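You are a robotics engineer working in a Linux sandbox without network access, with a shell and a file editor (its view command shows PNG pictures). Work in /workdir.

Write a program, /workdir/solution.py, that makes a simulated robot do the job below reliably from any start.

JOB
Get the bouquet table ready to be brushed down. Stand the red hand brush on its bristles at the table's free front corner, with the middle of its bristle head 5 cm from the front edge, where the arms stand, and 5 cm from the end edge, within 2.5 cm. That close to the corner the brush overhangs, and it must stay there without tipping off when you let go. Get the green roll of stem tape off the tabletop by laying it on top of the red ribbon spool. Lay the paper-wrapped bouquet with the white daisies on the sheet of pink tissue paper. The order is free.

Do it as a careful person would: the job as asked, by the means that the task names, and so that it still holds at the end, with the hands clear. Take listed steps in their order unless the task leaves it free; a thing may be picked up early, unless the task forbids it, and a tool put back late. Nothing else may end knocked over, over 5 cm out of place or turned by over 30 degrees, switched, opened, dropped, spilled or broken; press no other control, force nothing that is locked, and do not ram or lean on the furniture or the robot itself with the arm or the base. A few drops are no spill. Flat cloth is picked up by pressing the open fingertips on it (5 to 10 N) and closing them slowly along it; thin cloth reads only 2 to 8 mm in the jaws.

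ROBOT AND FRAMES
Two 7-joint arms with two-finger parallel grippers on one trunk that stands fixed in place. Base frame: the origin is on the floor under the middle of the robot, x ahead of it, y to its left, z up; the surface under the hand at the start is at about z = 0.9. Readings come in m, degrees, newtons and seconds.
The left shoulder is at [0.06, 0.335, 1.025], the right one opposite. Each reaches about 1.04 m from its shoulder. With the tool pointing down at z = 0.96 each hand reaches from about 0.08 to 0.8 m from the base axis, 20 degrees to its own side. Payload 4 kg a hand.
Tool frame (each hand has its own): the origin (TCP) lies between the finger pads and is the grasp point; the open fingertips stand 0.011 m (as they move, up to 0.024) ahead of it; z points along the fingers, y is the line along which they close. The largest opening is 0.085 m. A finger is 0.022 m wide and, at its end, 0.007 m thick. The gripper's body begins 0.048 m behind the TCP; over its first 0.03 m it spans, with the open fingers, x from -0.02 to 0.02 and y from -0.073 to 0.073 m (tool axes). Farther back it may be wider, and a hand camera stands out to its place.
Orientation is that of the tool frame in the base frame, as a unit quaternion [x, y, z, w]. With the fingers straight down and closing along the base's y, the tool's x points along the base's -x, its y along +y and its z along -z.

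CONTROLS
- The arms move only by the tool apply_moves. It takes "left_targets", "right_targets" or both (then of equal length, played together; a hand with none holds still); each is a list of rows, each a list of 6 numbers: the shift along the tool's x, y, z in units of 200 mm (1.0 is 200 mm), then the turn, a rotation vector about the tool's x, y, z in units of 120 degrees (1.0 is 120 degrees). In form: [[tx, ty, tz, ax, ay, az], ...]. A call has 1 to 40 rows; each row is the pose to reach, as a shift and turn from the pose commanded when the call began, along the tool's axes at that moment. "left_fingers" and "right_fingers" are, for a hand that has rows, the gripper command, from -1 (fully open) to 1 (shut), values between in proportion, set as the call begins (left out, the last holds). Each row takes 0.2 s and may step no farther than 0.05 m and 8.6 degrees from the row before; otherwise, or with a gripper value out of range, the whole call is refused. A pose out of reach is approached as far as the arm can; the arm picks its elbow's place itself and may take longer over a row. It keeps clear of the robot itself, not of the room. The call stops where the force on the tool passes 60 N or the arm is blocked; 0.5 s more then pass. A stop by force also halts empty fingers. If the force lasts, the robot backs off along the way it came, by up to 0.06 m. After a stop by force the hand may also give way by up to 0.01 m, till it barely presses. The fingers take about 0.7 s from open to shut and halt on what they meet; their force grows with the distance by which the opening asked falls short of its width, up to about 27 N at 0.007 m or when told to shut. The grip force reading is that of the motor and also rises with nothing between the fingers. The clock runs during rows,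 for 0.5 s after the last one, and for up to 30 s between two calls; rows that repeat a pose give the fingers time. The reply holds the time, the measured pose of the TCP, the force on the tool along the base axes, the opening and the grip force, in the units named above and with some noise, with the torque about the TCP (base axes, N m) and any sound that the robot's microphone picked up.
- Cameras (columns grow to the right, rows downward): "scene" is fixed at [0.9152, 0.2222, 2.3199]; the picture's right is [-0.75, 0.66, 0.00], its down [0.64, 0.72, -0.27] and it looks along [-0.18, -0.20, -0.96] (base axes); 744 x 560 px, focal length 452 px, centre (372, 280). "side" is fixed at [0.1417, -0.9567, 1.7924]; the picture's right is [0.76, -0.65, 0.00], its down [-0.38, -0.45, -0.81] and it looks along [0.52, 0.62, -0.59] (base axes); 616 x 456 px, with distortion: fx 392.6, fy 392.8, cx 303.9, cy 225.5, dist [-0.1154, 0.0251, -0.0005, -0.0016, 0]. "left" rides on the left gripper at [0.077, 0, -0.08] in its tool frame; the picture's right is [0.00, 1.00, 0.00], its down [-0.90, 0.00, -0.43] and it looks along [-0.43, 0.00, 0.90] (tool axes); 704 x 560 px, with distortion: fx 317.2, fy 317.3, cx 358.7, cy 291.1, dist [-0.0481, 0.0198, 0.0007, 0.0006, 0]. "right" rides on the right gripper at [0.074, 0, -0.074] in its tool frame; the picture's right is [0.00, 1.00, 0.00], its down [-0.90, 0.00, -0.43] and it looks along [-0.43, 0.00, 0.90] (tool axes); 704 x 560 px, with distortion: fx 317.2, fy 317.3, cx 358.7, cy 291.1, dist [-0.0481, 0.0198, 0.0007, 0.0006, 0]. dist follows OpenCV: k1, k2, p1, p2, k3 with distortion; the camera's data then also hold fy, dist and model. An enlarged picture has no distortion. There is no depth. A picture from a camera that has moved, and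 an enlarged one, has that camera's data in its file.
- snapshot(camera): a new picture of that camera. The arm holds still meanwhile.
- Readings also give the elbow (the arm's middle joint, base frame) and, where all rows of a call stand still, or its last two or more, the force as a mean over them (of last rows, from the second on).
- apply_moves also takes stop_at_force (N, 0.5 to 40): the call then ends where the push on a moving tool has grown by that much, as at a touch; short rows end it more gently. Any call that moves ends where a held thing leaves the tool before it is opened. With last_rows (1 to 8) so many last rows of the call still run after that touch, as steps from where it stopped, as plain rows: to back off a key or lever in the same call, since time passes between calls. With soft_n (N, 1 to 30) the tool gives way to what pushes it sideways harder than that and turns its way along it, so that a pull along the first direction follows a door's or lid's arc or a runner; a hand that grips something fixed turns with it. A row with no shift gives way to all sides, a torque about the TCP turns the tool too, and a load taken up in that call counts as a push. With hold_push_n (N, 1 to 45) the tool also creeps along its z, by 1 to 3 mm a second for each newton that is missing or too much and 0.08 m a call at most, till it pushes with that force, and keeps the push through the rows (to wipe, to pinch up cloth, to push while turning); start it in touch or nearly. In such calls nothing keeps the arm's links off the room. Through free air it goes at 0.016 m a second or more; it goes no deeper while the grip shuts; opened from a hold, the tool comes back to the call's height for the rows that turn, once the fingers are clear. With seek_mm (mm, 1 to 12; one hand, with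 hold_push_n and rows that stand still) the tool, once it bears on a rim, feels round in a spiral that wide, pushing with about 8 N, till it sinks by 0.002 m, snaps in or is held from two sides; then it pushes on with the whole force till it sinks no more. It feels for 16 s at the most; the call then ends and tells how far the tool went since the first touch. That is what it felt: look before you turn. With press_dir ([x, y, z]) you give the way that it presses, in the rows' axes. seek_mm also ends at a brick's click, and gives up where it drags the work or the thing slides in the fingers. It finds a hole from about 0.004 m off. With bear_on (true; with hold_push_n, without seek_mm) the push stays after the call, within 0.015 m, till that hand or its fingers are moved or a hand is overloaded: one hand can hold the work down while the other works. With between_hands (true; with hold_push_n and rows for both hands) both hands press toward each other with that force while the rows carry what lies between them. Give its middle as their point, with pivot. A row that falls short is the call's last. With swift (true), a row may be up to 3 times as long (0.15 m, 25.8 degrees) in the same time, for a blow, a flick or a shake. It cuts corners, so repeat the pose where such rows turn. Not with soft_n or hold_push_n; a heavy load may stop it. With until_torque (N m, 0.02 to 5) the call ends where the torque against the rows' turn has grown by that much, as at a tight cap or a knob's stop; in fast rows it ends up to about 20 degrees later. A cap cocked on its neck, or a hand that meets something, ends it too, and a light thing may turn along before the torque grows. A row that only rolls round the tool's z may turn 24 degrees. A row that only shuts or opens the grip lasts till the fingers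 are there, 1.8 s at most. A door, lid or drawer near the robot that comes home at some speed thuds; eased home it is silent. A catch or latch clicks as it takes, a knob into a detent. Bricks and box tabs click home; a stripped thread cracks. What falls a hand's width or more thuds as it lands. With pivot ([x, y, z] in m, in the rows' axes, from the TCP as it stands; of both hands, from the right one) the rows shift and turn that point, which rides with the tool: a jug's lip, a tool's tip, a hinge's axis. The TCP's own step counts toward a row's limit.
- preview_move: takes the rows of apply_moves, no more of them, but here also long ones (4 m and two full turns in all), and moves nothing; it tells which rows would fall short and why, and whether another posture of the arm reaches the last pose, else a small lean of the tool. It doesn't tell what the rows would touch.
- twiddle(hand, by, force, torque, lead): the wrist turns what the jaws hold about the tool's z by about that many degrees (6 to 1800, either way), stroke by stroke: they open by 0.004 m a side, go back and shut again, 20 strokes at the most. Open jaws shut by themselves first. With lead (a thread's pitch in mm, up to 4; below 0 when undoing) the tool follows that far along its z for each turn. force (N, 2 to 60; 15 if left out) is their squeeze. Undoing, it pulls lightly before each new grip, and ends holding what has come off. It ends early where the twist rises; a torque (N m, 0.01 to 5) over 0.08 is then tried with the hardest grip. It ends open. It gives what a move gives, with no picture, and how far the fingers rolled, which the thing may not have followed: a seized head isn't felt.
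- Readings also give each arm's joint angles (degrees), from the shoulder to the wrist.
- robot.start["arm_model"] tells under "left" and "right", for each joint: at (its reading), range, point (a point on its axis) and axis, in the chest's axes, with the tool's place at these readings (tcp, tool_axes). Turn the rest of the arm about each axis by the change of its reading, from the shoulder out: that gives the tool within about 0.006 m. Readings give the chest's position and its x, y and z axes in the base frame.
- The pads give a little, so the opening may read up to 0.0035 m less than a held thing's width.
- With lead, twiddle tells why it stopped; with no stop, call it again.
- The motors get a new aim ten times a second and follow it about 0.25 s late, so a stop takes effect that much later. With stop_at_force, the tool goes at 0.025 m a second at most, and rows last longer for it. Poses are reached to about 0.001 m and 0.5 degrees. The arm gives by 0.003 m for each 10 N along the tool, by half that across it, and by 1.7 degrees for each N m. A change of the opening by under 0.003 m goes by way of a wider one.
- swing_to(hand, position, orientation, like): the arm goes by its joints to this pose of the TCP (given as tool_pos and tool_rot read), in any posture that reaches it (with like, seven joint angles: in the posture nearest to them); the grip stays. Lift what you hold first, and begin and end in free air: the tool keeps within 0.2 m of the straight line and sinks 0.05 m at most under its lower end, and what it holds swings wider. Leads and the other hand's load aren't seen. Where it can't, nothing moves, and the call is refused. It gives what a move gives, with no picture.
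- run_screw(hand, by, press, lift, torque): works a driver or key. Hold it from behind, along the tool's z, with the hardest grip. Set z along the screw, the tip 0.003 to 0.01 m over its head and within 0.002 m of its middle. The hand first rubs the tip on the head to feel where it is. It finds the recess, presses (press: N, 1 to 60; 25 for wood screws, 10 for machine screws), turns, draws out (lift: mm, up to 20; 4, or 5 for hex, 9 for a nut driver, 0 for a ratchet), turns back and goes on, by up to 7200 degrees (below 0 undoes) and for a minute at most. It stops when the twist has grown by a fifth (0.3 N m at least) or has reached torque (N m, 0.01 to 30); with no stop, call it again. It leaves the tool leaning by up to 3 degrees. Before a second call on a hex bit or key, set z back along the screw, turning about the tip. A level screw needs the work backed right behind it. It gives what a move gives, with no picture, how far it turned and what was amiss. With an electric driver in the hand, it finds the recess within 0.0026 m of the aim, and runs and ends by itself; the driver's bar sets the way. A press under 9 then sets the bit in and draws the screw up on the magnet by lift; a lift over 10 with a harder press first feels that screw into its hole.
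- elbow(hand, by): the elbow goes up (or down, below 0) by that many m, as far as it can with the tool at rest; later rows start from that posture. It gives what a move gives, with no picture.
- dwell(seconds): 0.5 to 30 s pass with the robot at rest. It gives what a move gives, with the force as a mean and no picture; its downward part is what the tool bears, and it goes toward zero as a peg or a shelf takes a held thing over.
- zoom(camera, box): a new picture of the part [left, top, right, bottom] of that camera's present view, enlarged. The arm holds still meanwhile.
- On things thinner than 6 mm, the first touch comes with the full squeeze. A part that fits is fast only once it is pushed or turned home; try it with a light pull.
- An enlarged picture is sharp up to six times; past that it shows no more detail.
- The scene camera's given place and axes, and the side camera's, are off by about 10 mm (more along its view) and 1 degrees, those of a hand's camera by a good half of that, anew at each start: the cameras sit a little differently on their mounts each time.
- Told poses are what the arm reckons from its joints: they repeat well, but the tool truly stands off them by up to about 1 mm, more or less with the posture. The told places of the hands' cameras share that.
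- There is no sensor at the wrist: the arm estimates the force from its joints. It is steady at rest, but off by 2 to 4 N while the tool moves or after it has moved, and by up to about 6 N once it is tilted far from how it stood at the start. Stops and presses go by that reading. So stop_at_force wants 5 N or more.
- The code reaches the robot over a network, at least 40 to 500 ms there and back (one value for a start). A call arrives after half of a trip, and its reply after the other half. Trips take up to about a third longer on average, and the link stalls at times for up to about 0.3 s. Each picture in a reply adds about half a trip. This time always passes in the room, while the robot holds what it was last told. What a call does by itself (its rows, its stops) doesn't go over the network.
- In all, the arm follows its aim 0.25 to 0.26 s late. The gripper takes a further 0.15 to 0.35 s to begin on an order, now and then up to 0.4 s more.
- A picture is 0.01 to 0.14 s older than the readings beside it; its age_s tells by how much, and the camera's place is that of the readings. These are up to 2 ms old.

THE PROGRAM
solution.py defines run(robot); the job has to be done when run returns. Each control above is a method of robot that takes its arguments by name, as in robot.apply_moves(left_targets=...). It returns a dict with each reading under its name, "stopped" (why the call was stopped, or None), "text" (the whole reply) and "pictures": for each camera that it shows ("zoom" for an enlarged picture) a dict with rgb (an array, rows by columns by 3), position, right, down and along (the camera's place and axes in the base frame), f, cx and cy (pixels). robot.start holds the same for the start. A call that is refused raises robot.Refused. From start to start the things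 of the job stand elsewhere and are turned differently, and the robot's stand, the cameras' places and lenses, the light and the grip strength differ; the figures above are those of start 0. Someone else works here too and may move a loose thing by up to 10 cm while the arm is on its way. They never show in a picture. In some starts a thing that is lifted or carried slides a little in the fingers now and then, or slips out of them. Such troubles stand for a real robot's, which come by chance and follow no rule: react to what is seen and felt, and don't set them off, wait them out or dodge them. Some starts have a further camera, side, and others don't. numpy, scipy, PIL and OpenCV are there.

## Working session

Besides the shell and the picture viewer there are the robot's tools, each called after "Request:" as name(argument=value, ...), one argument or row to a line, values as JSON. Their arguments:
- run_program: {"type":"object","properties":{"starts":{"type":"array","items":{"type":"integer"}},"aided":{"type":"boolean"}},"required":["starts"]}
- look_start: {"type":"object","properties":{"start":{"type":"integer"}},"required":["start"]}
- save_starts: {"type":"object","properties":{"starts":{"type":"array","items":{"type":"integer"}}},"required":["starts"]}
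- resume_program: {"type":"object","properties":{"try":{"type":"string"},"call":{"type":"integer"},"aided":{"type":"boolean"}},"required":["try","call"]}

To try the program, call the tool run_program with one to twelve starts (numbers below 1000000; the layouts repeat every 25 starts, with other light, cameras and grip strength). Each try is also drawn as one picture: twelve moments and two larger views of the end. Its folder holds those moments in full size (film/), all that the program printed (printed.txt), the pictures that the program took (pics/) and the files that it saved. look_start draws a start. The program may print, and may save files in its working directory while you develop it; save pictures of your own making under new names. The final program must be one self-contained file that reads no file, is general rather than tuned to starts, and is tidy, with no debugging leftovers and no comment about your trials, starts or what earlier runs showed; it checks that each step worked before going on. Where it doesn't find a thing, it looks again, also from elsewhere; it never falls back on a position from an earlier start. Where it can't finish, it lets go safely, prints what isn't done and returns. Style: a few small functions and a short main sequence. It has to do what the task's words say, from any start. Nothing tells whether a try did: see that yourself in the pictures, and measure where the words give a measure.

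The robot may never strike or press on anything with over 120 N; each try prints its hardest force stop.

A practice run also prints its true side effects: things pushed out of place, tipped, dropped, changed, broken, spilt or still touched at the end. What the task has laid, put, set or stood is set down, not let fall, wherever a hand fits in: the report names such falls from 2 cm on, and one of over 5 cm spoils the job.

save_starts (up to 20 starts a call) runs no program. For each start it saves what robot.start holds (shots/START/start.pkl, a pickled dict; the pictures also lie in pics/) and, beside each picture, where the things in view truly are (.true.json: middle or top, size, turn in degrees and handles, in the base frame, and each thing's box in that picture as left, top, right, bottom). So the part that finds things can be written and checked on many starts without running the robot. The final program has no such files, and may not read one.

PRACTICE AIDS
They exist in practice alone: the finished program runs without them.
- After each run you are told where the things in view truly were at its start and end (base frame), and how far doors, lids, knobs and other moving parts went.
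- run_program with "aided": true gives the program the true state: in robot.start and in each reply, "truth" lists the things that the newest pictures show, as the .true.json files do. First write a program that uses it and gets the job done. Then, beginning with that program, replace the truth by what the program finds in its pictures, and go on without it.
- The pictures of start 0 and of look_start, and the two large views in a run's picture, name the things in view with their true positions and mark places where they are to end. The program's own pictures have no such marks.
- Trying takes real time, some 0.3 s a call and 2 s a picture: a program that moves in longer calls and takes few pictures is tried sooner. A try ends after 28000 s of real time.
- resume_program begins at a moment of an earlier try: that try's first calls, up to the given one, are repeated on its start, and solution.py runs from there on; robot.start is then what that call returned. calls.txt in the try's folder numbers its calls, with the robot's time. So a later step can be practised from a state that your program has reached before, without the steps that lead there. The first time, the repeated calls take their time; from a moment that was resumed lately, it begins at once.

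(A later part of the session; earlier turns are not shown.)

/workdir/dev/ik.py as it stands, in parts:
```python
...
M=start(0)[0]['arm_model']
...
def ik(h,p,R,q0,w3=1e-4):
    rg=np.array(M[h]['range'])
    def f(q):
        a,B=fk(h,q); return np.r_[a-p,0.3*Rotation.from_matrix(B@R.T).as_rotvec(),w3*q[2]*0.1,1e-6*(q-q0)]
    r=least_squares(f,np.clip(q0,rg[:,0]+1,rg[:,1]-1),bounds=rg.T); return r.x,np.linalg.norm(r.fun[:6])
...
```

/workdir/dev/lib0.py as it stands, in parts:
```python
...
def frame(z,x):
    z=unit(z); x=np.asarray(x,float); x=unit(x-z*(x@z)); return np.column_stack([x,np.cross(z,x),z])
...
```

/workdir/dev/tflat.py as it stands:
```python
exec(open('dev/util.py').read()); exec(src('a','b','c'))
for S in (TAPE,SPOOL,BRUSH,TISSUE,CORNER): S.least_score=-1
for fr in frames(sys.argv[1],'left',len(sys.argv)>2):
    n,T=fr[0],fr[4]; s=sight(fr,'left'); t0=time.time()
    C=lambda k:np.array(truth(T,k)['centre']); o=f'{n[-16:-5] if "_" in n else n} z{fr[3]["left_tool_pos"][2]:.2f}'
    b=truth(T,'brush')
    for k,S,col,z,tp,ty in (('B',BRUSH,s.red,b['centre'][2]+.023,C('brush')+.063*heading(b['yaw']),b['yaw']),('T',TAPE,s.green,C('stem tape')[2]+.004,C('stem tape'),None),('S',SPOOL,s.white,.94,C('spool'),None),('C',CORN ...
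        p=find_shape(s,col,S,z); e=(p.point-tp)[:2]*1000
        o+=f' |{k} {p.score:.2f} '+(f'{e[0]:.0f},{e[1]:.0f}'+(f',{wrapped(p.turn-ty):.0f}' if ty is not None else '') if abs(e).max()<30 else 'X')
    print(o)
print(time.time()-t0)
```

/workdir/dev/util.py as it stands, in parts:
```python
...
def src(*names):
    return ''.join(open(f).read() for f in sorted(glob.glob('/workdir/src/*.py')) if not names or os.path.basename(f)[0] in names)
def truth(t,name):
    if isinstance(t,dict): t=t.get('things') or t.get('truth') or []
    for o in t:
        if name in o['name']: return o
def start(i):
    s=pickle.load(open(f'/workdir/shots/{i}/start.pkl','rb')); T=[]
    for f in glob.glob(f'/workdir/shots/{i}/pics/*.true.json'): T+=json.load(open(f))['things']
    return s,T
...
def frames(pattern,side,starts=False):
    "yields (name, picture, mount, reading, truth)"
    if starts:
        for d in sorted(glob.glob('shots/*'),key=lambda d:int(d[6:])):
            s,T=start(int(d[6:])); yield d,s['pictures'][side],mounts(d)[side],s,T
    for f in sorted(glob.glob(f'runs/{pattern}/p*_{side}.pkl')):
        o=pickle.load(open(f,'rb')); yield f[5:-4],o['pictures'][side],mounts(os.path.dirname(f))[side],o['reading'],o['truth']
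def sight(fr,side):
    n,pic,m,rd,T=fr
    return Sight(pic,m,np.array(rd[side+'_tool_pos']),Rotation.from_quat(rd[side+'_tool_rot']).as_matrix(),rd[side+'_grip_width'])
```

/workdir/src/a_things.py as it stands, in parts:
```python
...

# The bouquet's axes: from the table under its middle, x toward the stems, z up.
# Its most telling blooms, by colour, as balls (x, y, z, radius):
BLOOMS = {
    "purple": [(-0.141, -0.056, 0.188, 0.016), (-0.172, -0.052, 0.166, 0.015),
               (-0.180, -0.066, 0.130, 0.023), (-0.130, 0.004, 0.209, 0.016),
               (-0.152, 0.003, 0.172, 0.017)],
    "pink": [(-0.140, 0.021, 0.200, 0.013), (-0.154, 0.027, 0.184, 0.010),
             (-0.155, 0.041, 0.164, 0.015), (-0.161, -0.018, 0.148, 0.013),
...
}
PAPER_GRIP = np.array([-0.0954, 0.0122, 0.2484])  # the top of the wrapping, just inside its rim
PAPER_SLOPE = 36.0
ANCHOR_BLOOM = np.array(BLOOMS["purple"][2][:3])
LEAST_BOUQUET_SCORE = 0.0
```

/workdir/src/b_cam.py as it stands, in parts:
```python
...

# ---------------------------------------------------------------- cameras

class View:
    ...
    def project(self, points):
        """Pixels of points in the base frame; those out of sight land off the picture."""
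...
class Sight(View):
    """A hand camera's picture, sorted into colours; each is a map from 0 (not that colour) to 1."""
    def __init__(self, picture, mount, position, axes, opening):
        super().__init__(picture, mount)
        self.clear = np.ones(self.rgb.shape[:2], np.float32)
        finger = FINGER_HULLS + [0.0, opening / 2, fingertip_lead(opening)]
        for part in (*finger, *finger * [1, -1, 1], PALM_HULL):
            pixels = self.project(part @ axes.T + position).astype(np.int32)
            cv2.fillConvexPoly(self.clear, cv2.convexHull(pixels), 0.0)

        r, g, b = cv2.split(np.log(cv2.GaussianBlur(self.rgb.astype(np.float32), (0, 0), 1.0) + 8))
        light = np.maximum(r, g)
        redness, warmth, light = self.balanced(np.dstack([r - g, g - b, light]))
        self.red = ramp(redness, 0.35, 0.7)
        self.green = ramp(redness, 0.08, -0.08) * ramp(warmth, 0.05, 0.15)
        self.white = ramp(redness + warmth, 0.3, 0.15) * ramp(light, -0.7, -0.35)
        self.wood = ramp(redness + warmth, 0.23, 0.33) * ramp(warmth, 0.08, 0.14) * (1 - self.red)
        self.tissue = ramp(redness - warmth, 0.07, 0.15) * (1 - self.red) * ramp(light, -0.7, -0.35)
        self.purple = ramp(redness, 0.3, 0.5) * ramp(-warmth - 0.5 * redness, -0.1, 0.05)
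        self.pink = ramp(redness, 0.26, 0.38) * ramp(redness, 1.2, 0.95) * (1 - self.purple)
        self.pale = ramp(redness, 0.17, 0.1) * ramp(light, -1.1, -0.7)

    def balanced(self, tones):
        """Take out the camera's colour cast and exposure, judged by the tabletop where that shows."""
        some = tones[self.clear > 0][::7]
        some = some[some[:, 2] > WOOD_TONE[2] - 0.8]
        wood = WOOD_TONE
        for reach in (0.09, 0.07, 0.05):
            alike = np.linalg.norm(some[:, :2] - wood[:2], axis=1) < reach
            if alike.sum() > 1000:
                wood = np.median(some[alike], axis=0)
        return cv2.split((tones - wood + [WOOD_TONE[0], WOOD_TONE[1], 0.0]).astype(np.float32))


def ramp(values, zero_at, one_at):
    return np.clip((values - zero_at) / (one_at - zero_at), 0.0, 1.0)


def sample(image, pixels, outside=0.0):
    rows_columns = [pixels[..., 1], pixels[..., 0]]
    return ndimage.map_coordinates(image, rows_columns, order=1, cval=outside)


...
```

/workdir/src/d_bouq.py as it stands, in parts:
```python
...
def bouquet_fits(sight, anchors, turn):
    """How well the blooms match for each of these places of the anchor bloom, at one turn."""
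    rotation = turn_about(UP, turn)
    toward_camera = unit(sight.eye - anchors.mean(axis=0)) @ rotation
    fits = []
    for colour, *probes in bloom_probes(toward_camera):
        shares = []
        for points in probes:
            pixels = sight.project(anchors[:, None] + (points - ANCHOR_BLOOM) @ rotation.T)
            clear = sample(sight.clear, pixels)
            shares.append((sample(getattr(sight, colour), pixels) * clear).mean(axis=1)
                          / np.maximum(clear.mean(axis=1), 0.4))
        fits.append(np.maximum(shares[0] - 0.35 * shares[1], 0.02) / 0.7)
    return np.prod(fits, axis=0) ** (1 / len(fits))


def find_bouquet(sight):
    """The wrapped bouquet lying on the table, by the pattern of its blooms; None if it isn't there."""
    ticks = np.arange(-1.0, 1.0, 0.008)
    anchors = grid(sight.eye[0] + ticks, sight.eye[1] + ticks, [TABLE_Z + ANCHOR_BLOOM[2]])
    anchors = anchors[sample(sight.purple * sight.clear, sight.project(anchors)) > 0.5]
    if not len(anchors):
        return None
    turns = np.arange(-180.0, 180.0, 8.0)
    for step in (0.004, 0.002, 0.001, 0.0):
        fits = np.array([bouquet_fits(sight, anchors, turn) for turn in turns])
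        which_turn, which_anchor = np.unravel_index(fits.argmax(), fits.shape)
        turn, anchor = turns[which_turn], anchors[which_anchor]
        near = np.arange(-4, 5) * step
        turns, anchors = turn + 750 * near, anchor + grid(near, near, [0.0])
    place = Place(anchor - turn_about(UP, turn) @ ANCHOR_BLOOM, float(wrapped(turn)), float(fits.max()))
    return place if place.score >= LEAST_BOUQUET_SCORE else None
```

View /workdir/runs/005_start8/film.png

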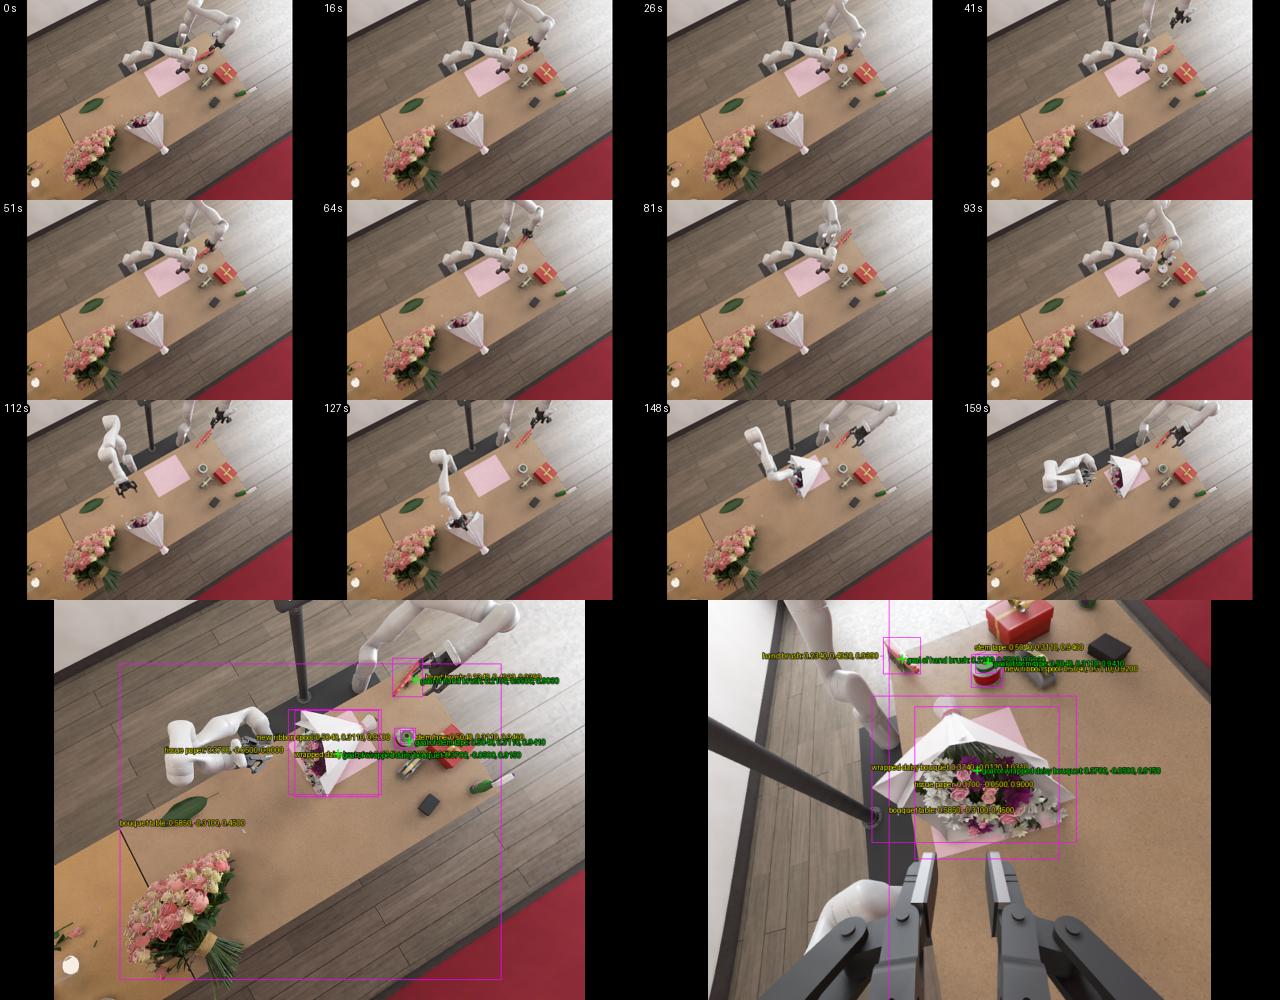

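```bash
cd /workdir && cat > /tmp/t.py <<'E'
exec(open('dev/util.py').read())
for i in range(13):
    s,T=start(i)
    c=np.array(truth(T,'table')['centre'])[:2]+[-.425,.914]
    names=sorted(set(t['name'] for t in T))
    if i==0: 
        for n in names: print(truth(T,n))
    print(i,c, *[(k,(np.array(truth(T,k)['centre'])[:2]-c).round(3).tolist()) for k in ('stem tape','spool')], np.round(s['left_tool_pos'],2), np.round(s['right_tool_pos'],2), list(s['pictures']))
E
python3 /tmp/t.py
```

```text
{'name': 'bouquet table', 'centre': [0.735, -0.26, 0.45], 'size': [1.828, 0.85, 0.9], 'yaw': -90.0, 'tilt': 0, 'foot_top_z': [0.0, 0.9], 'box': [115, 155, 529, 468]}
{'name': 'hand brush', 'centre': [0.54, 0.439, 0.939], 'size': [0.284, 0.036, 0.078], 'yaw': 90.0, 'tilt': 0, 'foot_top_z': [0.9, 0.978], 'handles': [[0.54, 0.354, 0.963]], 'box': [140, 186, 167, 214]}
{'name': 'new ribbon spool', 'centre': [0.672, 0.341, 0.92], 'size': [0.1, 0.1, 0.04], 'yaw': -173.0, 'tilt': 0, 'foot_top_z': [0.9, 0.94], 'box': [186, 195, 211, 217]}
{'name': 'stem tape', 'centre': [0.442, 0.277, 0.906], 'size': [0.066, 0.066, 0.013], 'yaw': -68.0, 'tilt': 0, 'foot_top_z': [0.9, 0.913], 'box': [141, 232, 161, 245]}
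{'name': 'tissue paper', 'centre': [0.52, 0.0, 0.9], 'corners': [[0.68, -0.2, 0.9], [0.68, 0.2, 0.9], [0.36, 0.2, 0.9], [0.36, -0.2, 0.9]], 'top_z': 0.9, 'own_corners': [[0.36, 0.2, 0.9], [0.36, -0.2, 0.9], [0.68, -0.2, 0.9], [0.68, 0.2, 0.9]], 'lies_open': 1.0, 'box': [138, 225, 280, 332]}
{'name': 'wrapped daisy bouquet', 'centre': [0.976, -0.459, 1.028], 'size': [0.403, 0.495, 0.263], 'yaw': -90.0, 'tilt': 1, 'foot_top_z': [0.893, 1.163], 'box': [329, 214, 443, 352]}
0 [0.31  0.654] ('stem tape', [0.132, -0.377]) ('spool', [0.362, -0.313]) [0.4  0.43 1.15] [ 0.46 -0.01  1.15] ['scene', 'right', 'left', 'side']
1 [0.26  0.604] ('stem tape', [0.117, -0.393]) ('spool', [0.329, -0.265]) [0.37 0.27 1.18] [ 0.46 -0.05  1.14] ['scene', 'right', 'left', 'side']
2 [0.26  0.604] ('stem tape', [0.09, -0.387]) ('spool', [0.343, -0.314]) [0.29 0.24 1.24] [ 0.46 -0.06  1.14] ['scene', 'right', 'left', 'side']
3 [0.16  0.604] ('stem tape', [0.143, -0.372]) ('spool', [0.345, -0.305]) [0.39 0.38 1.15] [ 0.38 -0.02  1.23] ['scene', 'right', 'left', 'side']
4 [0.16  0.604] ('stem tape', [0.059, -0.387]) ('spool', [0.37, -0.321]) [0.31 0.34 1.22] [ 0.46 -0.    1.15] ['scene', 'right', 'left', 'side']
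5 [0.16  0.504] ('stem tape', [0.109, -0.382]) ('spool', [0.336, -0.324]) [0.39 0.24 1.17] [ 0.36 -0.12  1.17] ['scene', 'right', 'left', 'side']
6 [0.21  0.554] ('stem tape', [0.127, -0.342]) ('spool', [0.338, -0.262]) [0.37 0.28 1.21] [ 0.37 -0.06  1.14] ['scene', 'right', 'left', 'side']
7 [0.16  0.604] ('stem tape', [0.156, -0.302]) ('spool', [0.326, -0.07]) [0.42 0.46 1.15] [0.46 0.03 1.15] ['scene', 'right', 'left', 'side']
8 [0.16  0.604] ('stem tape', [0.062, -0.326]) ('spool', [0.344, -0.293]) [0.42 0.41 1.14] [0.46 0.04 1.15] ['scene', 'right', 'left', 'side']
9 [0.16  0.704] ('stem tape', [0.154, -0.355]) ('spool', [0.336, -0.172]) [0.42 0.47 1.15] [0.46 0.02 1.15] ['scene', 'right', 'left', 'side']
10 [0.31  0.604] ('stem tape', [0.056, -0.284]) ('spool', [0.313, -0.132]) [0.41 0.36 1.14] [ 0.46 -0.01  1.14] ['scene', 'right', 'left', 'side']
11 [0.16  0.604] ('stem tape', [0.151, -0.356]) ('spool', [0.323, -0.192]) [0.42 0.47 1.15] [0.46 0.03 1.15] ['scene', 'right', 'left', 'side']
12 [0.16  0.504] ('stem tape', [0.094, -0.375]) ('spool', [0.337, -0.338]) [0.42 0.19 1.15] [ 0.35 -0.13  1.19] ['scene', 'right', 'left', 'side']
```

```bash
cd /workdir && python3 dev/tflat.py '005_start[59]' ; cat dev/ik.py
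```

```text
start5/p002 z1.33 |B 0.94 4,-3,0 |T 0.85 6,1 |S 0.95 5,-2 |C 0.98 5,4,0 |P 0.83 6,2,0
start5/p006 z1.10 |B 0.95 1,-2,0 |T 0.68 4,4 |S 0.98 1,3 |C 0.88 2,-21,0 |P 0.38 3,5,0
start5/p009 z1.01 |B 0.95 1,-4,0 |T 0.25 X |S 0.36 X |C 0.85 X |P 0.19 X
start5/p015 z0.99 |B 0.58 9,-23,-180 |T 0.20 X |S 0.33 X |C 0.77 -3,3,1 |P 0.18 X
start5/p020 z1.10 |B 0.95 2,-2,0 |T 0.74 -2,16 |S 0.47 X |C 0.88 -0,7,0 |P 0.24 X
start5/p022 z1.33 |B 0.93 9,-3,-1 |T 0.85 6,0 |S 0.94 5,-2 |C 0.80 2,2,1 |P 0.85 5,0,-1
start5/p024 z1.02 |B 0.28 X |T 0.98 1,-2 |S 0.31 X |C 0.66 X |P 0.43 X
start5/p026 z0.95 |B 0.16 X |T 0.96 -1,-2 |S 0.40 X |C 0.34 X |P 0.26 X
start5/p031 z1.01 |B 0.28 X |T 0.90 -0,-1 |S 0.97 1,-1 |C 0.55 X |P 0.28 X
start5/p033 z0.97 |B 0.21 X |T 0.88 -1,-1 |S 0.47 -1,-0 |C 0.40 X |P 0.19 X
start5/p037 z1.06 |B 0.40 X |T 0.97 1,-1 |S 0.97 3,-1 |C 0.44 X |P 0.38 1,2,-1
start5/p039 z1.33 |B 0.93 8,-2,-1 |T 0.81 5,-1 |S 0.93 6,-2 |C 0.80 2,2,1 |P 0.84 7,1,0
start5/p054 z1.31 |B 0.60 X |T 0.92 -0,-3 |S 0.90 -0,-3 |C 0.71 X |P 0.57 3,-5,1
start5/p060 z1.31 |B 0.60 X |T 0.92 -0,-3 |S 0.90 -0,-3 |C 0.65 X |P 0.55 2,-5,1
start9/p002 z1.33 |B 0.93 1,-2,0 |T 0.95 1,2 |S 0.92 1,2 |C 0.98 -1,6,0 |P 0.99 -1,2,0
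start9/p006 z1.10 |B 0.95 -0,-4,0 |T 0.78 -1,-1 |S 0.93 0,-1 |C 0.81 0,-20,0 |P 0.24 X
start9/p009 z1.02 |B 0.95 -0,-4,0 |T 0.34 -1,14 |S 0.96 0,-1 |C 0.85 X |P 0.18 X
start9/p015 z0.99 |B 0.59 10,-29,-180 |T 0.20 X |S 0.44 X |C 0.77 -2,2,1 |P 0.18 X
start9/p020 z1.11 |B 0.95 2,-5,0 |T 0.68 -4,11 |S 0.66 -1,0 |C 0.84 -1,4,0 |P 0.24 X
start9/p022 z1.33 |B 0.86 4,-3,0 |T 0.95 1,2 |S 0.91 1,2 |C 0.85 -1,4,0 |P 0.99 -1,3,0
start9/p024 z1.02 |B 0.30 X |T 0.98 -1,1 |S 0.30 X |C 0.57 X |P 0.41 -1,0,-2
start9/p026 z0.95 |B 0.16 X |T 0.96 -2,0 |S 0.30 X |C 0.36 X |P 0.21 X
start9/p031 z1.01 |B 0.27 X |T 0.90 -1,1 |S 0.94 -0,1 |C 0.74 X |P 0.19 X
start9/p033 z0.97 |B 0.38 X |T 0.88 -1,1 |S 0.60 -4,0 |C 0.45 X |P 0.14 X
start9/p037 z1.06 |B 0.55 X |T 0.97 -1,1 |S 0.97 1,1 |C 0.74 X |P 0.23 X
start9/p039 z1.33 |B 0.86 4,-3,0 |T 0.94 0,1 |S 0.92 0,1 |C 0.85 -2,4,0 |P 0.99 1,3,0
start9/p054 z1.31 |B 0.37 X |T 0.25 X |S 0.35 X |C 0.63 X |P 0.51 5,-1,1
start9/p060 z1.31 |B 0.37 X |T 0.25 X |S 0.35 X |C 0.63 X |P 0.52 4,-1,1
2.011265516281128
exec(open('dev/util.py').read()); exec(src('a','b'))
M=start(0)[0]['arm_model']
def fk(h,q,full=False):
    m=M[h]; R=np.eye(3); t=np.zeros(3); pts=[]
    for j in range(7):
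        p=np.array(m['point'][j]); pts.append(R@p+t+[0,0,1.025]); Q=turn_about(m['axis'][j],q[j]-m['at'][j])
        t=t+R@(p-Q@p); R=R@Q
    o=(R@m['tcp']+t+[0,0,1.025],R@np.array(m['tool_axes']).T)
    return o+(np.array(pts),) if full else o
def ik(h,p,R,q0,w3=1e-4):
    rg=np.array(M[h]['range'])
    def f(q):
        a,B=fk(h,q); return np.r_[a-p,0.3*Rotation.from_matrix(B@R.T).as_rotvec(),w3*q[2]*0.1,1e-6*(q-q0)]
    r=least_squares(f,np.clip(q0,rg[:,0]+1,rg[:,1]-1),bounds=rg.T); return r.x,np.linalg.norm(r.fun[:6])
if __name__=='__main__':
    np.set_printoptions(precision=0)
    def show(tag,h,p,R,q):
        q,e=ik(h,np.array(p),R,np.array(q,float)); print(tag,np.round(np.array(p)*100),q,round(e,3),np.round(fk(h,q,1)[2][3]*100)); return q
    for fx,ty in((0.16,-0.15),(0.16,0.05),(0.31,0)):
        q=[0,10,0,80,0,40,-90]
        a=np.array([fx+0.57,ty-0.447,1.17]); b=np.array([fx+0.2,ty-0.06,1.17])
        for s,th in((0,0),(.25,20),(.5,55),(.75,90),(1,90)):
            z=heading(th)*.81-UP*.588; q=show('R','right',a+s*(b-a),tool_axes(z,heading(th-90)),q)
    for p in([.2,.33,.92],[.22,.28,.92],[.21,.5,.97],[.21,.4,.97],[.67,.34,.96],[.42,.4,1.3]):
        for yaw in(0,90,-90): show(f'L{yaw}','left',p,tool_axes(-UP+(p[2]>1.2)*heading(0)*.2,heading(yaw)),[0,10,0,80,0,80,0])
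```

```bash
cd /workdir && cat > /tmp/t.py <<'E'
exec(open('dev/util.py').read()); exec(src('a','b','c'))
ims=[]
for pat,n,side in (('005_start5','p033','left'),('005_start5','p054','left'),('005_start5','p049','right')):
    for fr in frames(pat,side):
        if n in fr[0]:
            s=sight(fr,side); m=np.dstack([s.tissue,s.green,s.white]) if side=='left' else np.dstack([s.pink,s.pale,s.purple])
            ims.append(np.vstack([s.rgb,(m*255*(0.3+0.7*s.clear[...,None])).astype(np.uint8)]))
cv2.imwrite('/tmp/o.png',cv2.resize(np.hstack(ims),None,fx=.55,fy=.55,interpolation=cv2.INTER_AREA)[...,::-1])
E
python3 /tmp/t.py; ls runs/005_start5
```

```text
calls.txt
film
film.png
log.txt
p002_left.pkl
p006_left.pkl
p009_left.pkl
p015_left.pkl
p020_left.pkl
p022_left.pkl
p024_left.pkl
p026_left.pkl
p031_left.pkl
p033_left.pkl
p037_left.pkl
p039_left.pkl
p041_right.pkl
p044_right.pkl
p046_right.pkl
p049_right.pkl
p052_right.pkl
p054_left.pkl
p057_right.pkl
p059_right.pkl
p060_left.pkl
p063_right.pkl
pics
printed.txt
solution.py
start.pkl
```

View /tmp/o.png

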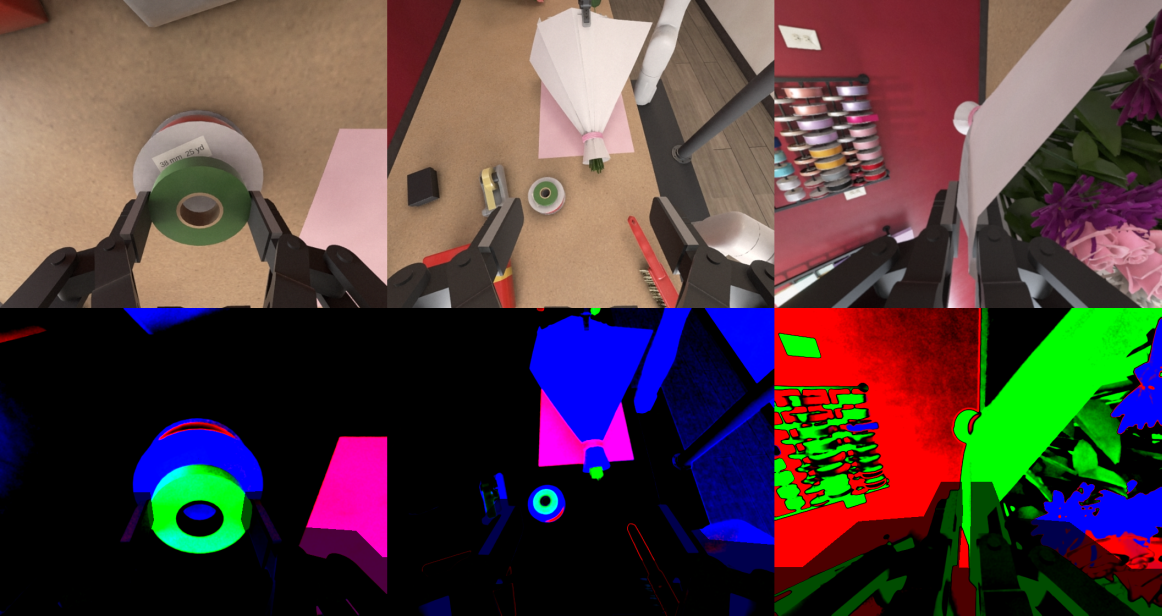

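```bash
cd /workdir && cp -r src /tmp/src_old && cat > src/a_head.py <<'E'
"""Get the bouquet table ready: brush at the corner, tape on the spool, bouquet on the tissue.

Everything is found with the hand cameras. The left arm handles the brush and the tape, the right
arm the bouquet. Lengths are in m and angles in degrees, in the base frame unless said otherwise.
"""
from contextlib import contextmanager
from dataclasses import dataclass, replace

import cv2
import numpy as np
from scipy import ndimage
from scipy.optimize import least_squares
from scipy.spatial.transform import Rotation

TABLE_Z = 0.9
UP = np.array([0.0, 0.0, 1.0])


class Trouble(Exception):
    """A step did not go as planned."""


# ---------------------------------------------------------------- geometry

def unit(vector):
    vector = np.asarray(vector, float)
    return vector / np.linalg.norm(vector, axis=-1, keepdims=True)


def heading(degrees):
    """Level unit vector that points the given way."""
    return np.array([np.cos(np.radians(degrees)), np.sin(np.radians(degrees)), 0.0])


def wrapped(degrees):
    return (degrees + 180.0) % 360.0 - 180.0


def turn_about(axis, degrees):
    return Rotation.from_rotvec(unit(axis) * degrees, degrees=True).as_matrix()


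def at_height(point, z):
    return np.array([point[0], point[1], z])


def level_distance(a, b):
    return np.linalg.norm(a[..., :2] - b[..., :2], axis=-1)


def grid(*axes):
    """All combinations of the given values, one to a row."""
    return np.stack(np.meshgrid(*axes, indexing="ij"), axis=-1).reshape(-1, len(axes))


def ramp(values, zero_at, one_at):
    return np.clip((values - zero_at) / (one_at - zero_at), 0.0, 1.0)


def eased(count):
    """So many shares of a way, from just above 0 to 1, with a gentle start and end."""
    s = np.arange(1, count + 1) / count
    return s * s * (3 - 2 * s)


def tool_axes(fingers, camera_side):
    """Tool orientation from the way the fingers point and the side the camera is on."""
    z = unit(fingers)
    x = unit(camera_side - z * np.dot(camera_side, z))
    return np.column_stack([x, np.cross(z, x), z])


@dataclass
class Place:
    """Where a thing is: the origin of its axes at its foot, its turn, and how well it was matched."""
    point: np.ndarray
    turn: float = 0.0
    score: float = 0.0

    def at(self, offsets):
        """Points given in the thing's own axes, in the base frame."""
        return self.point + np.asarray(offsets, float) @ turn_about(UP, self.turn).T

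    def shifted(self, offset):
        return Place(self.at(offset), self.turn)
E
python3 - <<'E'
s=open('/tmp/src_old/b_cam.py').read()
s=s[s.index('# ---------------------------------------------------------------- cameras'):]
consts='''# ---------------------------------------------------------------- hand cameras

FULL_OPENING = 0.085
WOOD_TONE = np.array([0.19, 0.22, 5.1])  # the tabletop: log(R/G), log(G/B), log(R)

# The outline of an open finger pad as the hand camera sees it: line segments in the tool frame.
PAD_OUTLINE = np.array([
    [[0.0110, 0.0490, 0.0015], [0.0110, 0.0490, 0.0065]],
    [[0.0095, 0.0480, 0.0095], [0.0095, 0.0440, 0.0095]],
    [[0.0065, 0.0425, 0.0110], [-0.0065, 0.0425, 0.0110]],
    [[-0.0110, 0.0426, 0.0060], [-0.0110, 0.0426, -0.0090]],
    [[-0.0110, 0.0426, -0.0110], [-0.0110, 0.0426, -0.0245]],
    [[-0.0107, 0.0434, -0.0262], [-0.0107, 0.0446, -0.0262]],
])
# What hides the view (tool frame): a finger's pad and links, measured from its tip, and the palm.
FINGER_HULLS = np.array([
    [[0.012, -0.001, 0.002], [-0.012, -0.001, 0.002], [0.012, 0.012, 0.002],
     [-0.012, -0.001, -0.040], [0.012, 0.016, -0.040]],
    [[-0.012, -0.001, -0.038], [0.016, 0.008, -0.034], [0.016, 0.040, -0.038],
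     [0.016, 0.090, -0.075], [-0.020, -0.001, -0.070]],
])
PALM_HULL = np.array([[-0.008, 0.12, -0.016], [-0.008, -0.12, -0.016],
                      [-0.008, 0.12, -0.07], [-0.008, -0.12, -0.07]])


def fingertip_lead(opening):
    """How far the fingertips stand ahead of the TCP; they swing forward on their links as they shut."""
    return float(np.sqrt(0.057 ** 2 - (opening / 2 - 0.0055) ** 2) - 0.0325)

'''
s=s.replace('# ---------------------------------------------------------------- cameras\n',consts)
s=s.replace('''def ramp(values, zero_at, one_at):
    return np.clip((values - zero_at) / (one_at - zero_at), 0.0, 1.0)


def sample(image, pixels, outside=0.0):
    rows_columns = [pixels[..., 1], pixels[..., 0]]
    return ndimage.map_coordinates(image, rows_columns, order=1, cval=outside)
''','''def sample(image, pixels):
    return ndimage.map_coordinates(image, [pixels[..., 1], pixels[..., 0]], order=1)
''')
a=s.index('        self.red = ramp'); b=s.index('    def balanced')
s=s[:a]+'''        red = ramp(redness, 0.35, 0.7)
        tissue = ramp(redness - warmth, 0.07, 0.15) * ramp(light, -0.7, -0.35) * (1 - red)
        wood = ramp(redness + warmth, 0.23, 0.33) * ramp(warmth, 0.08, 0.14) * (1 - red)
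        purple = ramp(redness, 0.3, 0.5) * ramp(warmth + 0.5 * redness, 0.1, -0.05)
        self.colours = {
            "red": red,
            "tissue": tissue,
            "purple": purple,
            "tabletop": np.maximum(wood, tissue),
            "green": ramp(redness, 0.08, -0.08) * ramp(warmth, 0.05, 0.15),
            "white": ramp(redness + warmth, 0.3, 0.15) * ramp(light, -0.7, -0.35) * (1 - tissue),
            "pink": ramp(redness, 0.26, 0.38) * ramp(redness, 1.2, 0.95) * (1 - purple),
            "pale": ramp(redness, 0.17, 0.1) * ramp(light, -1.1, -0.7),
        }

'''+s[b:]
s=s.replace('''.astype(np.float32))


def sample''','''.astype(np.float32))

    def shows(self, points):
        return bool(np.all(sample(self.clear, self.project(points)) > 0.5))


def sample''')
open('/workdir/src/b_cam.py','w').write('\n\n'+s)
E
rm src/a_things.py
cat > src/c_find.py <<'E'


# ---------------------------------------------------------------- finding level shapes

SPOOL_HEIGHT = 0.04


@dataclass
class Shape:
    """A level outline of one colour, at some height over the thing's foot."""
    colour: str
    cover: str  # the colour of what may lie over it and hide a part
    height: float
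    depth: object  # depth(x, y): how far a point lies inside the outline
    radius: float
    edge: float  # the width of the bands that are compared, inside and outside
    least_score: float
    turns: range = range(1)


def box_depth(x, y, first, last, half_width):
    return np.minimum(np.minimum(x - first, last - x), half_width - np.abs(y))


def brush_depth(x, y):
    """The brush's axes: from the middle of its bristle head, x away from the handle."""
    return np.maximum(box_depth(x, y, -0.081, 0.076, 0.0175), box_depth(x, y, -0.207, 0.0, 0.012))


BRUSH = Shape("red", "", 0.062, brush_depth, 0.207, 0.005, 0.72, range(0, 360, 5))
TAPE = Shape("green", "red", 0.01, lambda x, y: 0.0095 - np.abs(np.hypot(x, y) - 0.024), 0.033, 0.004, 0.5)
SPOOL = Shape("white", "green", SPOOL_HEIGHT, lambda x, y: 0.05 - np.hypot(x, y), 0.05, 0.005, 0.62)
TISSUE = Shape("tissue", "white", 0.0, lambda x, y: box_depth(x, y, -0.2, 0.2, 0.16), 0.26, 0.012, 0.6,
               range(0, 180, 5))
CORNER = Shape("tabletop", "red", 0.0, lambda x, y: np.minimum(x, -y), 0.22, 0.01, 0.7, range(-15, 16, 5))


def best_match(sight, shape, foot, turns, middle, half_span, cell):
    """Slide the outline over a top view of its colour and return where it fits best."""
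    ticks = np.arange(-half_span, half_span, cell)
    ground = grid(middle[0] + ticks, middle[1] + ticks, [foot]).reshape(len(ticks), len(ticks), 3)
    pixels = sight.project(ground + shape.height * UP).astype(np.float32)
    uncovered = sight.clear * (1 - sight.colours.get(shape.cover, 0))
    clear = cv2.remap(uncovered, pixels, None, cv2.INTER_LINEAR)
    evidence = (2 * cv2.remap(sight.colours[shape.colour], pixels, None, cv2.INTER_LINEAR) - 1) * clear

    half = int((shape.radius + 3 * shape.edge) / cell)
    x, y = np.mgrid[-half:half + 1, -half:half + 1] * cell
    best = Place(at_height(middle, foot), score=-1.0)
    for turn in turns:
        c, s, _ = heading(turn)
        depth = shape.depth(c * x + s * y, c * y - s * x) / shape.edge
        weight = (depth * np.exp(-depth ** 2 / 2)).astype(np.float32)
        score = 0.0
        for sign in (1, -1):
            band = np.maximum(sign * weight, 0)
            agrees, seen = (cv2.filter2D(image, -1, band / band.sum(), borderType=cv2.BORDER_CONSTANT)
                            for image in (sign * evidence, clear))
            score = score + 0.5 * agrees / np.maximum(seen, 0.6)
        peak = np.unravel_index(score.argmax(), score.shape)
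        if score[peak] > best.score:
            best = Place(ground[peak], float(wrapped(turn)), float(score[peak]))
    return best


def find_shape(sight, shape, foot=TABLE_Z):
    """The shape's place, searched coarsely and then finely; None if it isn't in sight."""
    cell = 0.8 * shape.edge
    half_span = min(0.7, 0.1 + shape.radius + 1.3 * (sight.eye[2] - foot - shape.height))
    rough = best_match(sight, shape, foot, shape.turns, sight.eye, half_span, cell)
    turns = rough.turn + np.arange(-3.0, 3.1) if len(shape.turns) > 1 else shape.turns
    place = best_match(sight, shape, foot, turns, rough.point, shape.radius + 6 * shape.edge, cell / 4)
    return place if place.score >= shape.least_score else None


def find_brush(sight):
    return find_shape(sight, BRUSH)


def find_spool(sight):
    return find_shape(sight, SPOOL)


def find_tissue(sight):
    return find_shape(sight, TISSUE)


def find_corner(sight):
    """The table's free front corner, if the picture shows what lies beyond both of its edges."""
    corner = find_shape(sight, CORNER)
    return corner if corner and sight.shows(corner.at([[-0.02, -0.02, 0], [0.02, 0.02, 0]])) else None


def find_tape(sight):
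    """The roll of tape, be it on the spool or on the table."""
    spool = find_spool(sight)
    raised = spool and find_shape(sight, TAPE, TABLE_Z + SPOOL_HEIGHT)
    if raised and level_distance(raised.point, spool.point) < SPOOL.radius:
        return raised
    return find_shape(sight, TAPE)
E
python3 - <<'E'
old=open('/tmp/src_old/a_things.py').read()
bl=old[old.index("# The bouquet's axes"):old.index('PAPER_GRIP')]
s=open('/tmp/src_old/d_bouq.py').read().lstrip('\n')
s=s.replace('getattr(sight, colour)','sight.colours[colour]').replace('sight.purple','sight.colours["purple"]')
open('/workdir/src/d_bouq.py','w').write('\n\n# ---------------------------------------------------------------- finding the bouquet\n\n'+bl+'ANCHOR_BLOOM = np.array(BLOOMS["purple"][2][:3])\nLEAST_BOUQUET_SCORE = 0.76\n\n\n'+s)
E
cat > dev/tflat.py <<'E'
exec(open('dev/util.py').read()); exec(src('a','b','c'))
for S in (TAPE,SPOOL,BRUSH,TISSUE,CORNER): S.thr=S.least_score; S.least_score=-1
def one(fr):
    n,T=fr[0],fr[4]; s=sight(fr,'left')
    C=lambda k:np.array(truth(T,k)['centre']); o=f'{n[-16:-5] if "_" in n else n} z{fr[3]["left_tool_pos"][2]:.2f}'
    b=truth(T,'brush')
    for k,S,z,tp,ty in (('B',BRUSH,b['foot_top_z'][0],C('brush')+.063*heading(b['yaw']),b['yaw']),('T',TAPE,C('stem tape')[2]-.006,C('stem tape'),None),('S',SPOOL,.9,C('spool'),None),('C',CORNER,.9,C('table')+[-.425,.912,0],0),('P',TISSUE,.9,C('tissue'),90)):
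        p=find_shape(s,S,z); e=(p.point-tp)[:2]*1000
        ok=p.score>=S.thr and (k!='C' or find_corner(s))
        if abs(e).max()<30: o+=f' |{k if ok else k.lower()} {p.score:.2f} {e[0]:.0f},{e[1]:.0f}'+(f',{wrapped(p.turn-ty):.0f}' if ty is not None else '')
        elif p.score>S.thr-.15 and (k!='C' or ok): o+=f' |{k if ok else k.lower()} {p.score:.2f} X'+('!!!' if ok else '')
    return o
from multiprocessing import Pool
cv2.setNumThreads(1)
with Pool(4) as P:
    for o in P.imap(one,frames(sys.argv[1],'left',len(sys.argv)>2)): print(o)
E
nproc; python3 dev/tflat.py '005_start[05]' 1
```

```text
2
shots/0 z1.15 |B 0.82 X!!! |T 0.87 -2,-1 |S 0.93 -2,-2 |C 0.99 -0,-2,0 |p 0.51 -3,-1,0
shots/1 z1.18 |B 0.78 -3,-1,2 |T 0.97 2,1 |S 0.97 4,1 |c 0.79 3,0,0 |P 0.99 4,2,0
shots/2 z1.24 |b 0.68 X |T 0.97 1,2 |S 0.96 3,4 |C 0.91 -2,4,0 |P 0.99 2,4,0
shots/3 z1.15 |B 0.95 -4,-1,1 |T 0.92 -0,0 |S 0.97 -1,0 |P 0.67 1,1,1
shots/4 z1.22 |B 0.92 -4,-0,2 |T 0.96 2,1 |S 0.95 2,2 |C 0.98 1,2,0 |P 0.97 2,2,0
shots/5 z1.17 |B 0.94 -2,-1,1 |T 0.95 -1,1 |S 0.96 -0,-0 |P 0.76 1,2,0
shots/6 z1.21 |B 0.91 -3,-2,2 |T 0.97 2,1 |S 0.97 2,1 |C 0.93 -0,1,0 |P 0.94 3,3,1
shots/7 z1.15 |B 0.95 -2,-1,1 |T 0.91 -1,-0 |S 0.92 0,-2 |p 0.47 X
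shots/8 z1.14 |B 0.94 -1,-3,0 |S 0.97 -0,-2 |p 0.46 X
shots/9 z1.15 |B 0.94 -2,-3,1 |T 0.95 -0,-0 |S 0.96 1,-0 |p 0.59 X
shots/10 z1.14 |B 0.79 -11,0,4 |T 0.98 -1,1 |S 0.97 -3,3 |C 0.98 -4,1,0 |p 0.46 -4,3,-1
shots/11 z1.15 |B 0.96 -3,-2,0 |T 0.82 -4,-4 |S 0.95 -2,-3
shots/12 z1.15 |B 0.90 -2,-4,1 |T 0.87 2,1 |S 0.96 1,0 |C 0.82 X!!! |P 0.63 1,1,0
start0/p002 z1.33 |B 0.94 0,2,1 |T 0.95 2,3 |s 0.49 X |C 0.99 2,5,0 |P 0.79 -0,3,0
start0/p006 z1.10 |B 0.94 1,1,-1 |T 0.77 -2,2 |S 0.98 -2,1 |c 0.83 -2,-28,0 |p 0.42 -2,6,0
start0/p009 z1.01 |B 0.95 1,6,-1 |t 0.35 1,18
start0/p015 z0.99 |C 0.92 -0,4,0
start0/p020 z1.10 |B 0.94 1,-0,-1 |T 0.64 -6,13 |C 0.94 -3,4,0
start0/p022 z1.33 |B 0.92 3,1,0 |T 0.95 2,4 |s 0.51 X |C 0.96 1,6,0 |P 0.78 X!!!
start0/p024 z1.02 |T 0.98 -0,2
start0/p026 z0.95 |T 0.96 -1,1
start0/p031 z1.01 |T 0.91 -1,1 |S 0.99 0,2
start0/p033 z0.97 |T 0.90 -2,1 |S 0.77 1,1
start0/p037 z1.06 |T 0.97 -1,2 |S 0.99 2,2 |p 0.31 -7,10,-3
start0/p039 z1.33 |B 0.92 3,1,0 |C 0.96 1,6,0 |P 0.79 X!!!
start0/p054 z1.31 |b 0.58 X |T 0.88 6,-1 |S 0.96 7,-1 |P 0.96 4,0,0
start0/p060 z1.31 |b 0.58 X |T 0.88 6,-1 |S 0.96 7,0 |P 0.95 7,0,0
start5/p002 z1.33 |B 0.95 4,0,0 |T 0.85 6,1 |S 0.96 6,-2 |C 0.98 5,2,0 |P 0.82 6,2,0
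start5/p006 z1.10 |B 0.96 1,1,0 |T 0.68 4,4 |S 0.97 2,2 |c 0.88 2,-23,0 |p 0.38 3,5,0
start5/p009 z1.01 |B 0.95 1,-1,0
start5/p015 z0.99 |b 0.60 10,-25,-180 |C 0.95 1,5,0
start5/p020 z1.10 |B 0.95 1,1,0 |T 0.74 -2,16 |C 0.97 -0,5,0
start5/p022 z1.33 |B 0.93 8,-1,-1 |T 0.85 6,0 |S 0.96 6,-2 |C 0.93 6,2,0 |P 0.85 5,0,-1
start5/p024 z1.02 |T 0.98 1,-2
start5/p026 z0.95 |T 0.96 -1,-2
start5/p031 z1.01 |T 0.90 -0,-1 |S 1.00 1,-1
start5/p033 z0.97 |T 0.88 -1,-1 |S 0.74 0,-1
start5/p037 z1.06 |T 0.97 1,-1 |S 0.97 3,-1 |p 0.38 1,2,-1
start5/p039 z1.33 |B 0.93 7,1,-1 |T 0.81 5,-1 |S 0.96 6,-2 |C 0.93 6,2,0 |P 0.84 7,1,0
start5/p054 z1.31 |b 0.60 X |T 0.92 -0,-3 |S 0.92 1,-4 |P 0.96 3,-5,1
start5/p060 z1.31 |b 0.60 X |T 0.92 -0,-3 |S 0.92 1,-4 |P 0.95 2,-5,1
```

```bash
cd /workdir && cat > /tmp/t.py <<'E'
exec(open('dev/util.py').read()); exec(src('a','b','c'))
ims=[]
for fr in frames('005_start0','left',True):
    if fr[0] in('shots/0','shots/12') or 'p022' in fr[0]:
        s=sight(fr,'left'); c=s.colours; m=np.dstack([c['red'],c['tabletop']*.5+c['tissue']*.5,c['white']])
        ims.append(np.vstack([s.rgb,(m*255*(0.3+0.7*s.clear[...,None])).astype(np.uint8)]))
cv2.imwrite('/tmp/o.png',cv2.resize(np.hstack(ims),None,fx=.55,fy=.55,interpolation=cv2.INTER_AREA)[...,::-1])
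E
python3 /tmp/t.py
```

```text
(no output)
```

View /tmp/o.png

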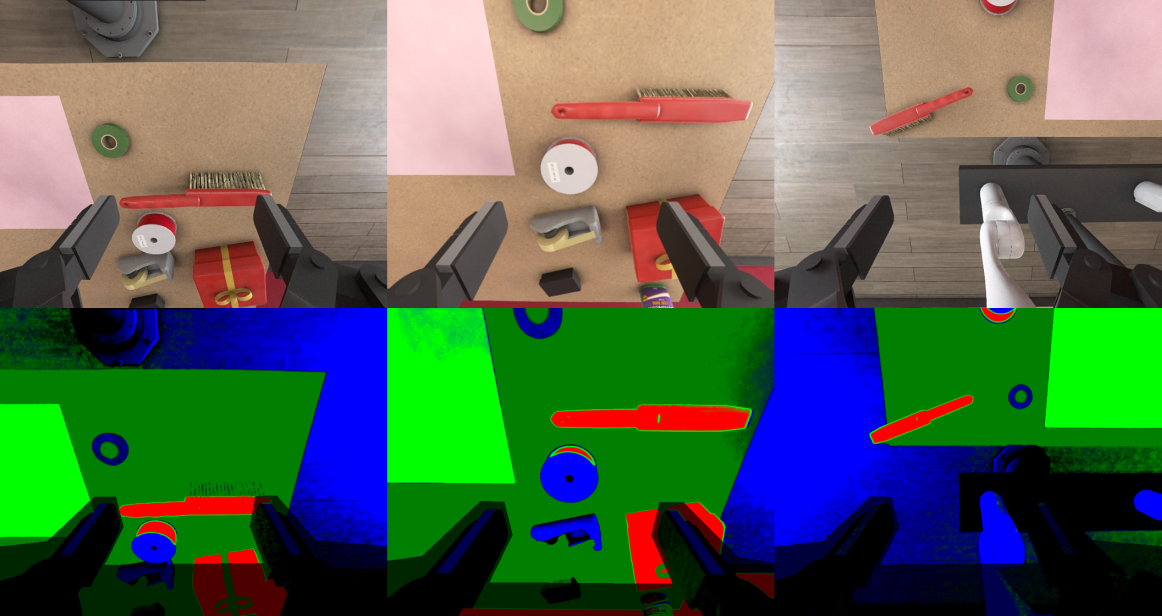

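```bash
cd /workdir && cat > /tmp/t.py <<'E'
__name__='x'
exec(open('dev/ik.py').read())
s,_=start(0)
print(np.array(M['left']['range']).T)
def vp(h,eye,target):
    eye,target=np.array(eye),np.array(target)
    A=tool_axes(target-eye,at_height(target-eye,0)); A=turn_about(A[:,1],9)@A
    p=eye-A@[.077,0,-.08]
    q,e=ik(h,p,A,np.array([0,10,0,70,0,90,0.]))
    pic=dict(s['pictures'][h]); pic.update(position=eye,right=A[:,1],down=A@[-.9,0,-.43],along=A@[-.43,0,.9])
    S=Sight(pic,np.zeros(6),p,A,.085)
    print(h,eye,target,'tcp',p.round(2),'q',q.round(0),round(e,4))
    z=target[2]; ys=np.arange(.9,-.81,-.05)
    for x in np.arange(.95,.09,-.1): print('   %.2f '%x+''.join('#' if S.shows(np.array([[x,y,z]])) else ('|' if abs(y)<.01 else '.') for y in ys))
vp('left',[.33,.42,1.46],[.44,.42,.92])
vp('left',[.30,.42,1.50],[.42,.42,.92])
vp('left',[.36,.28,1.42],[.45,-.02,.9])
vp('right',[.45,-.45,1.45],[.8,-.48,1.0])
vp('right',[.40,-.48,1.42],[.47,-.15,1.0])
E
python3 /tmp/t.py
```

```text
[[-175. -126. -175.    2. -175. -117. -175.]
 [ 175.  126.  175.  145.  175.  117.  175.]]
left [0.33 0.42 1.46] [0.44 0.42 0.92] tcp [0.29 0.42 1.36] q [-36. -12.   1.  60. -13. 115.  30.] 0.0
   0.95 ..................|................
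   0.85 ..................|................
   0.75 #####################..............
   0.65 #####################..............
   0.55 ######################.............
   0.45 ######################.............
   0.35 ######################.............
   0.25 ######################.............
   0.15 ####..########..######.............
left [0.3  0.42 1.5 ] [0.42 0.42 0.92] tcp [0.26 0.42 1.4 ] q [  6. -16.  21.  56.   0. 117.  16.] 0.0199
   0.95 ..................|................
   0.85 ..................|................
   0.75 ######################.............
   0.65 ######################.............
   0.55 ######################.............
   0.45 #######################............
   0.35 #######################............
   0.25 #######################............
   0.15 ####..########..#######............
left [0.36 0.28 1.42] [ 0.45 -0.02  0.9 ] tcp [0.36 0.29 1.31] q [-31.  -2.   0.  73. -43. 114.  89.] 0.0
   0.95 ..........#################........
   0.85 ........###################........
   0.75 .........###################.......
   0.65 ...........#################.......
   0.55 ............#################......
   0.45 ..........####################.....
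   0.35 ...........###################.....
   0.25 ...........####################....
   0.15 ...............################....
right [ 0.45 -0.45  1.45] [ 0.8  -0.48  1.  ] tcp [ 0.46 -0.45  1.34] q [-30. -13.   1.  81. -20.  69.  26.] 0.0
   0.95 ...............####################
   0.85 ...............####################
   0.75 ................###################
   0.65 .................##################
   0.55 .................######.###########
   0.45 ..................|.....######...##
   0.35 ..................|................
   0.25 ..................|................
   0.15 ..................|................
right [ 0.4  -0.48  1.42] [ 0.47 -0.15  1.  ] tcp [ 0.4  -0.47  1.31] q [ 98. -45.  79.  48.   2. 117.  66.] 0.0032
   0.95 ...........###############.........
   0.85 ...........##################......
   0.75 ...........###################.....
   0.65 ..........##################.......
   0.55 ..........##################.......
   0.45 .........####################......
   0.35 .........####################......
   0.25 ........#################..........
   0.15 ........###################........
```

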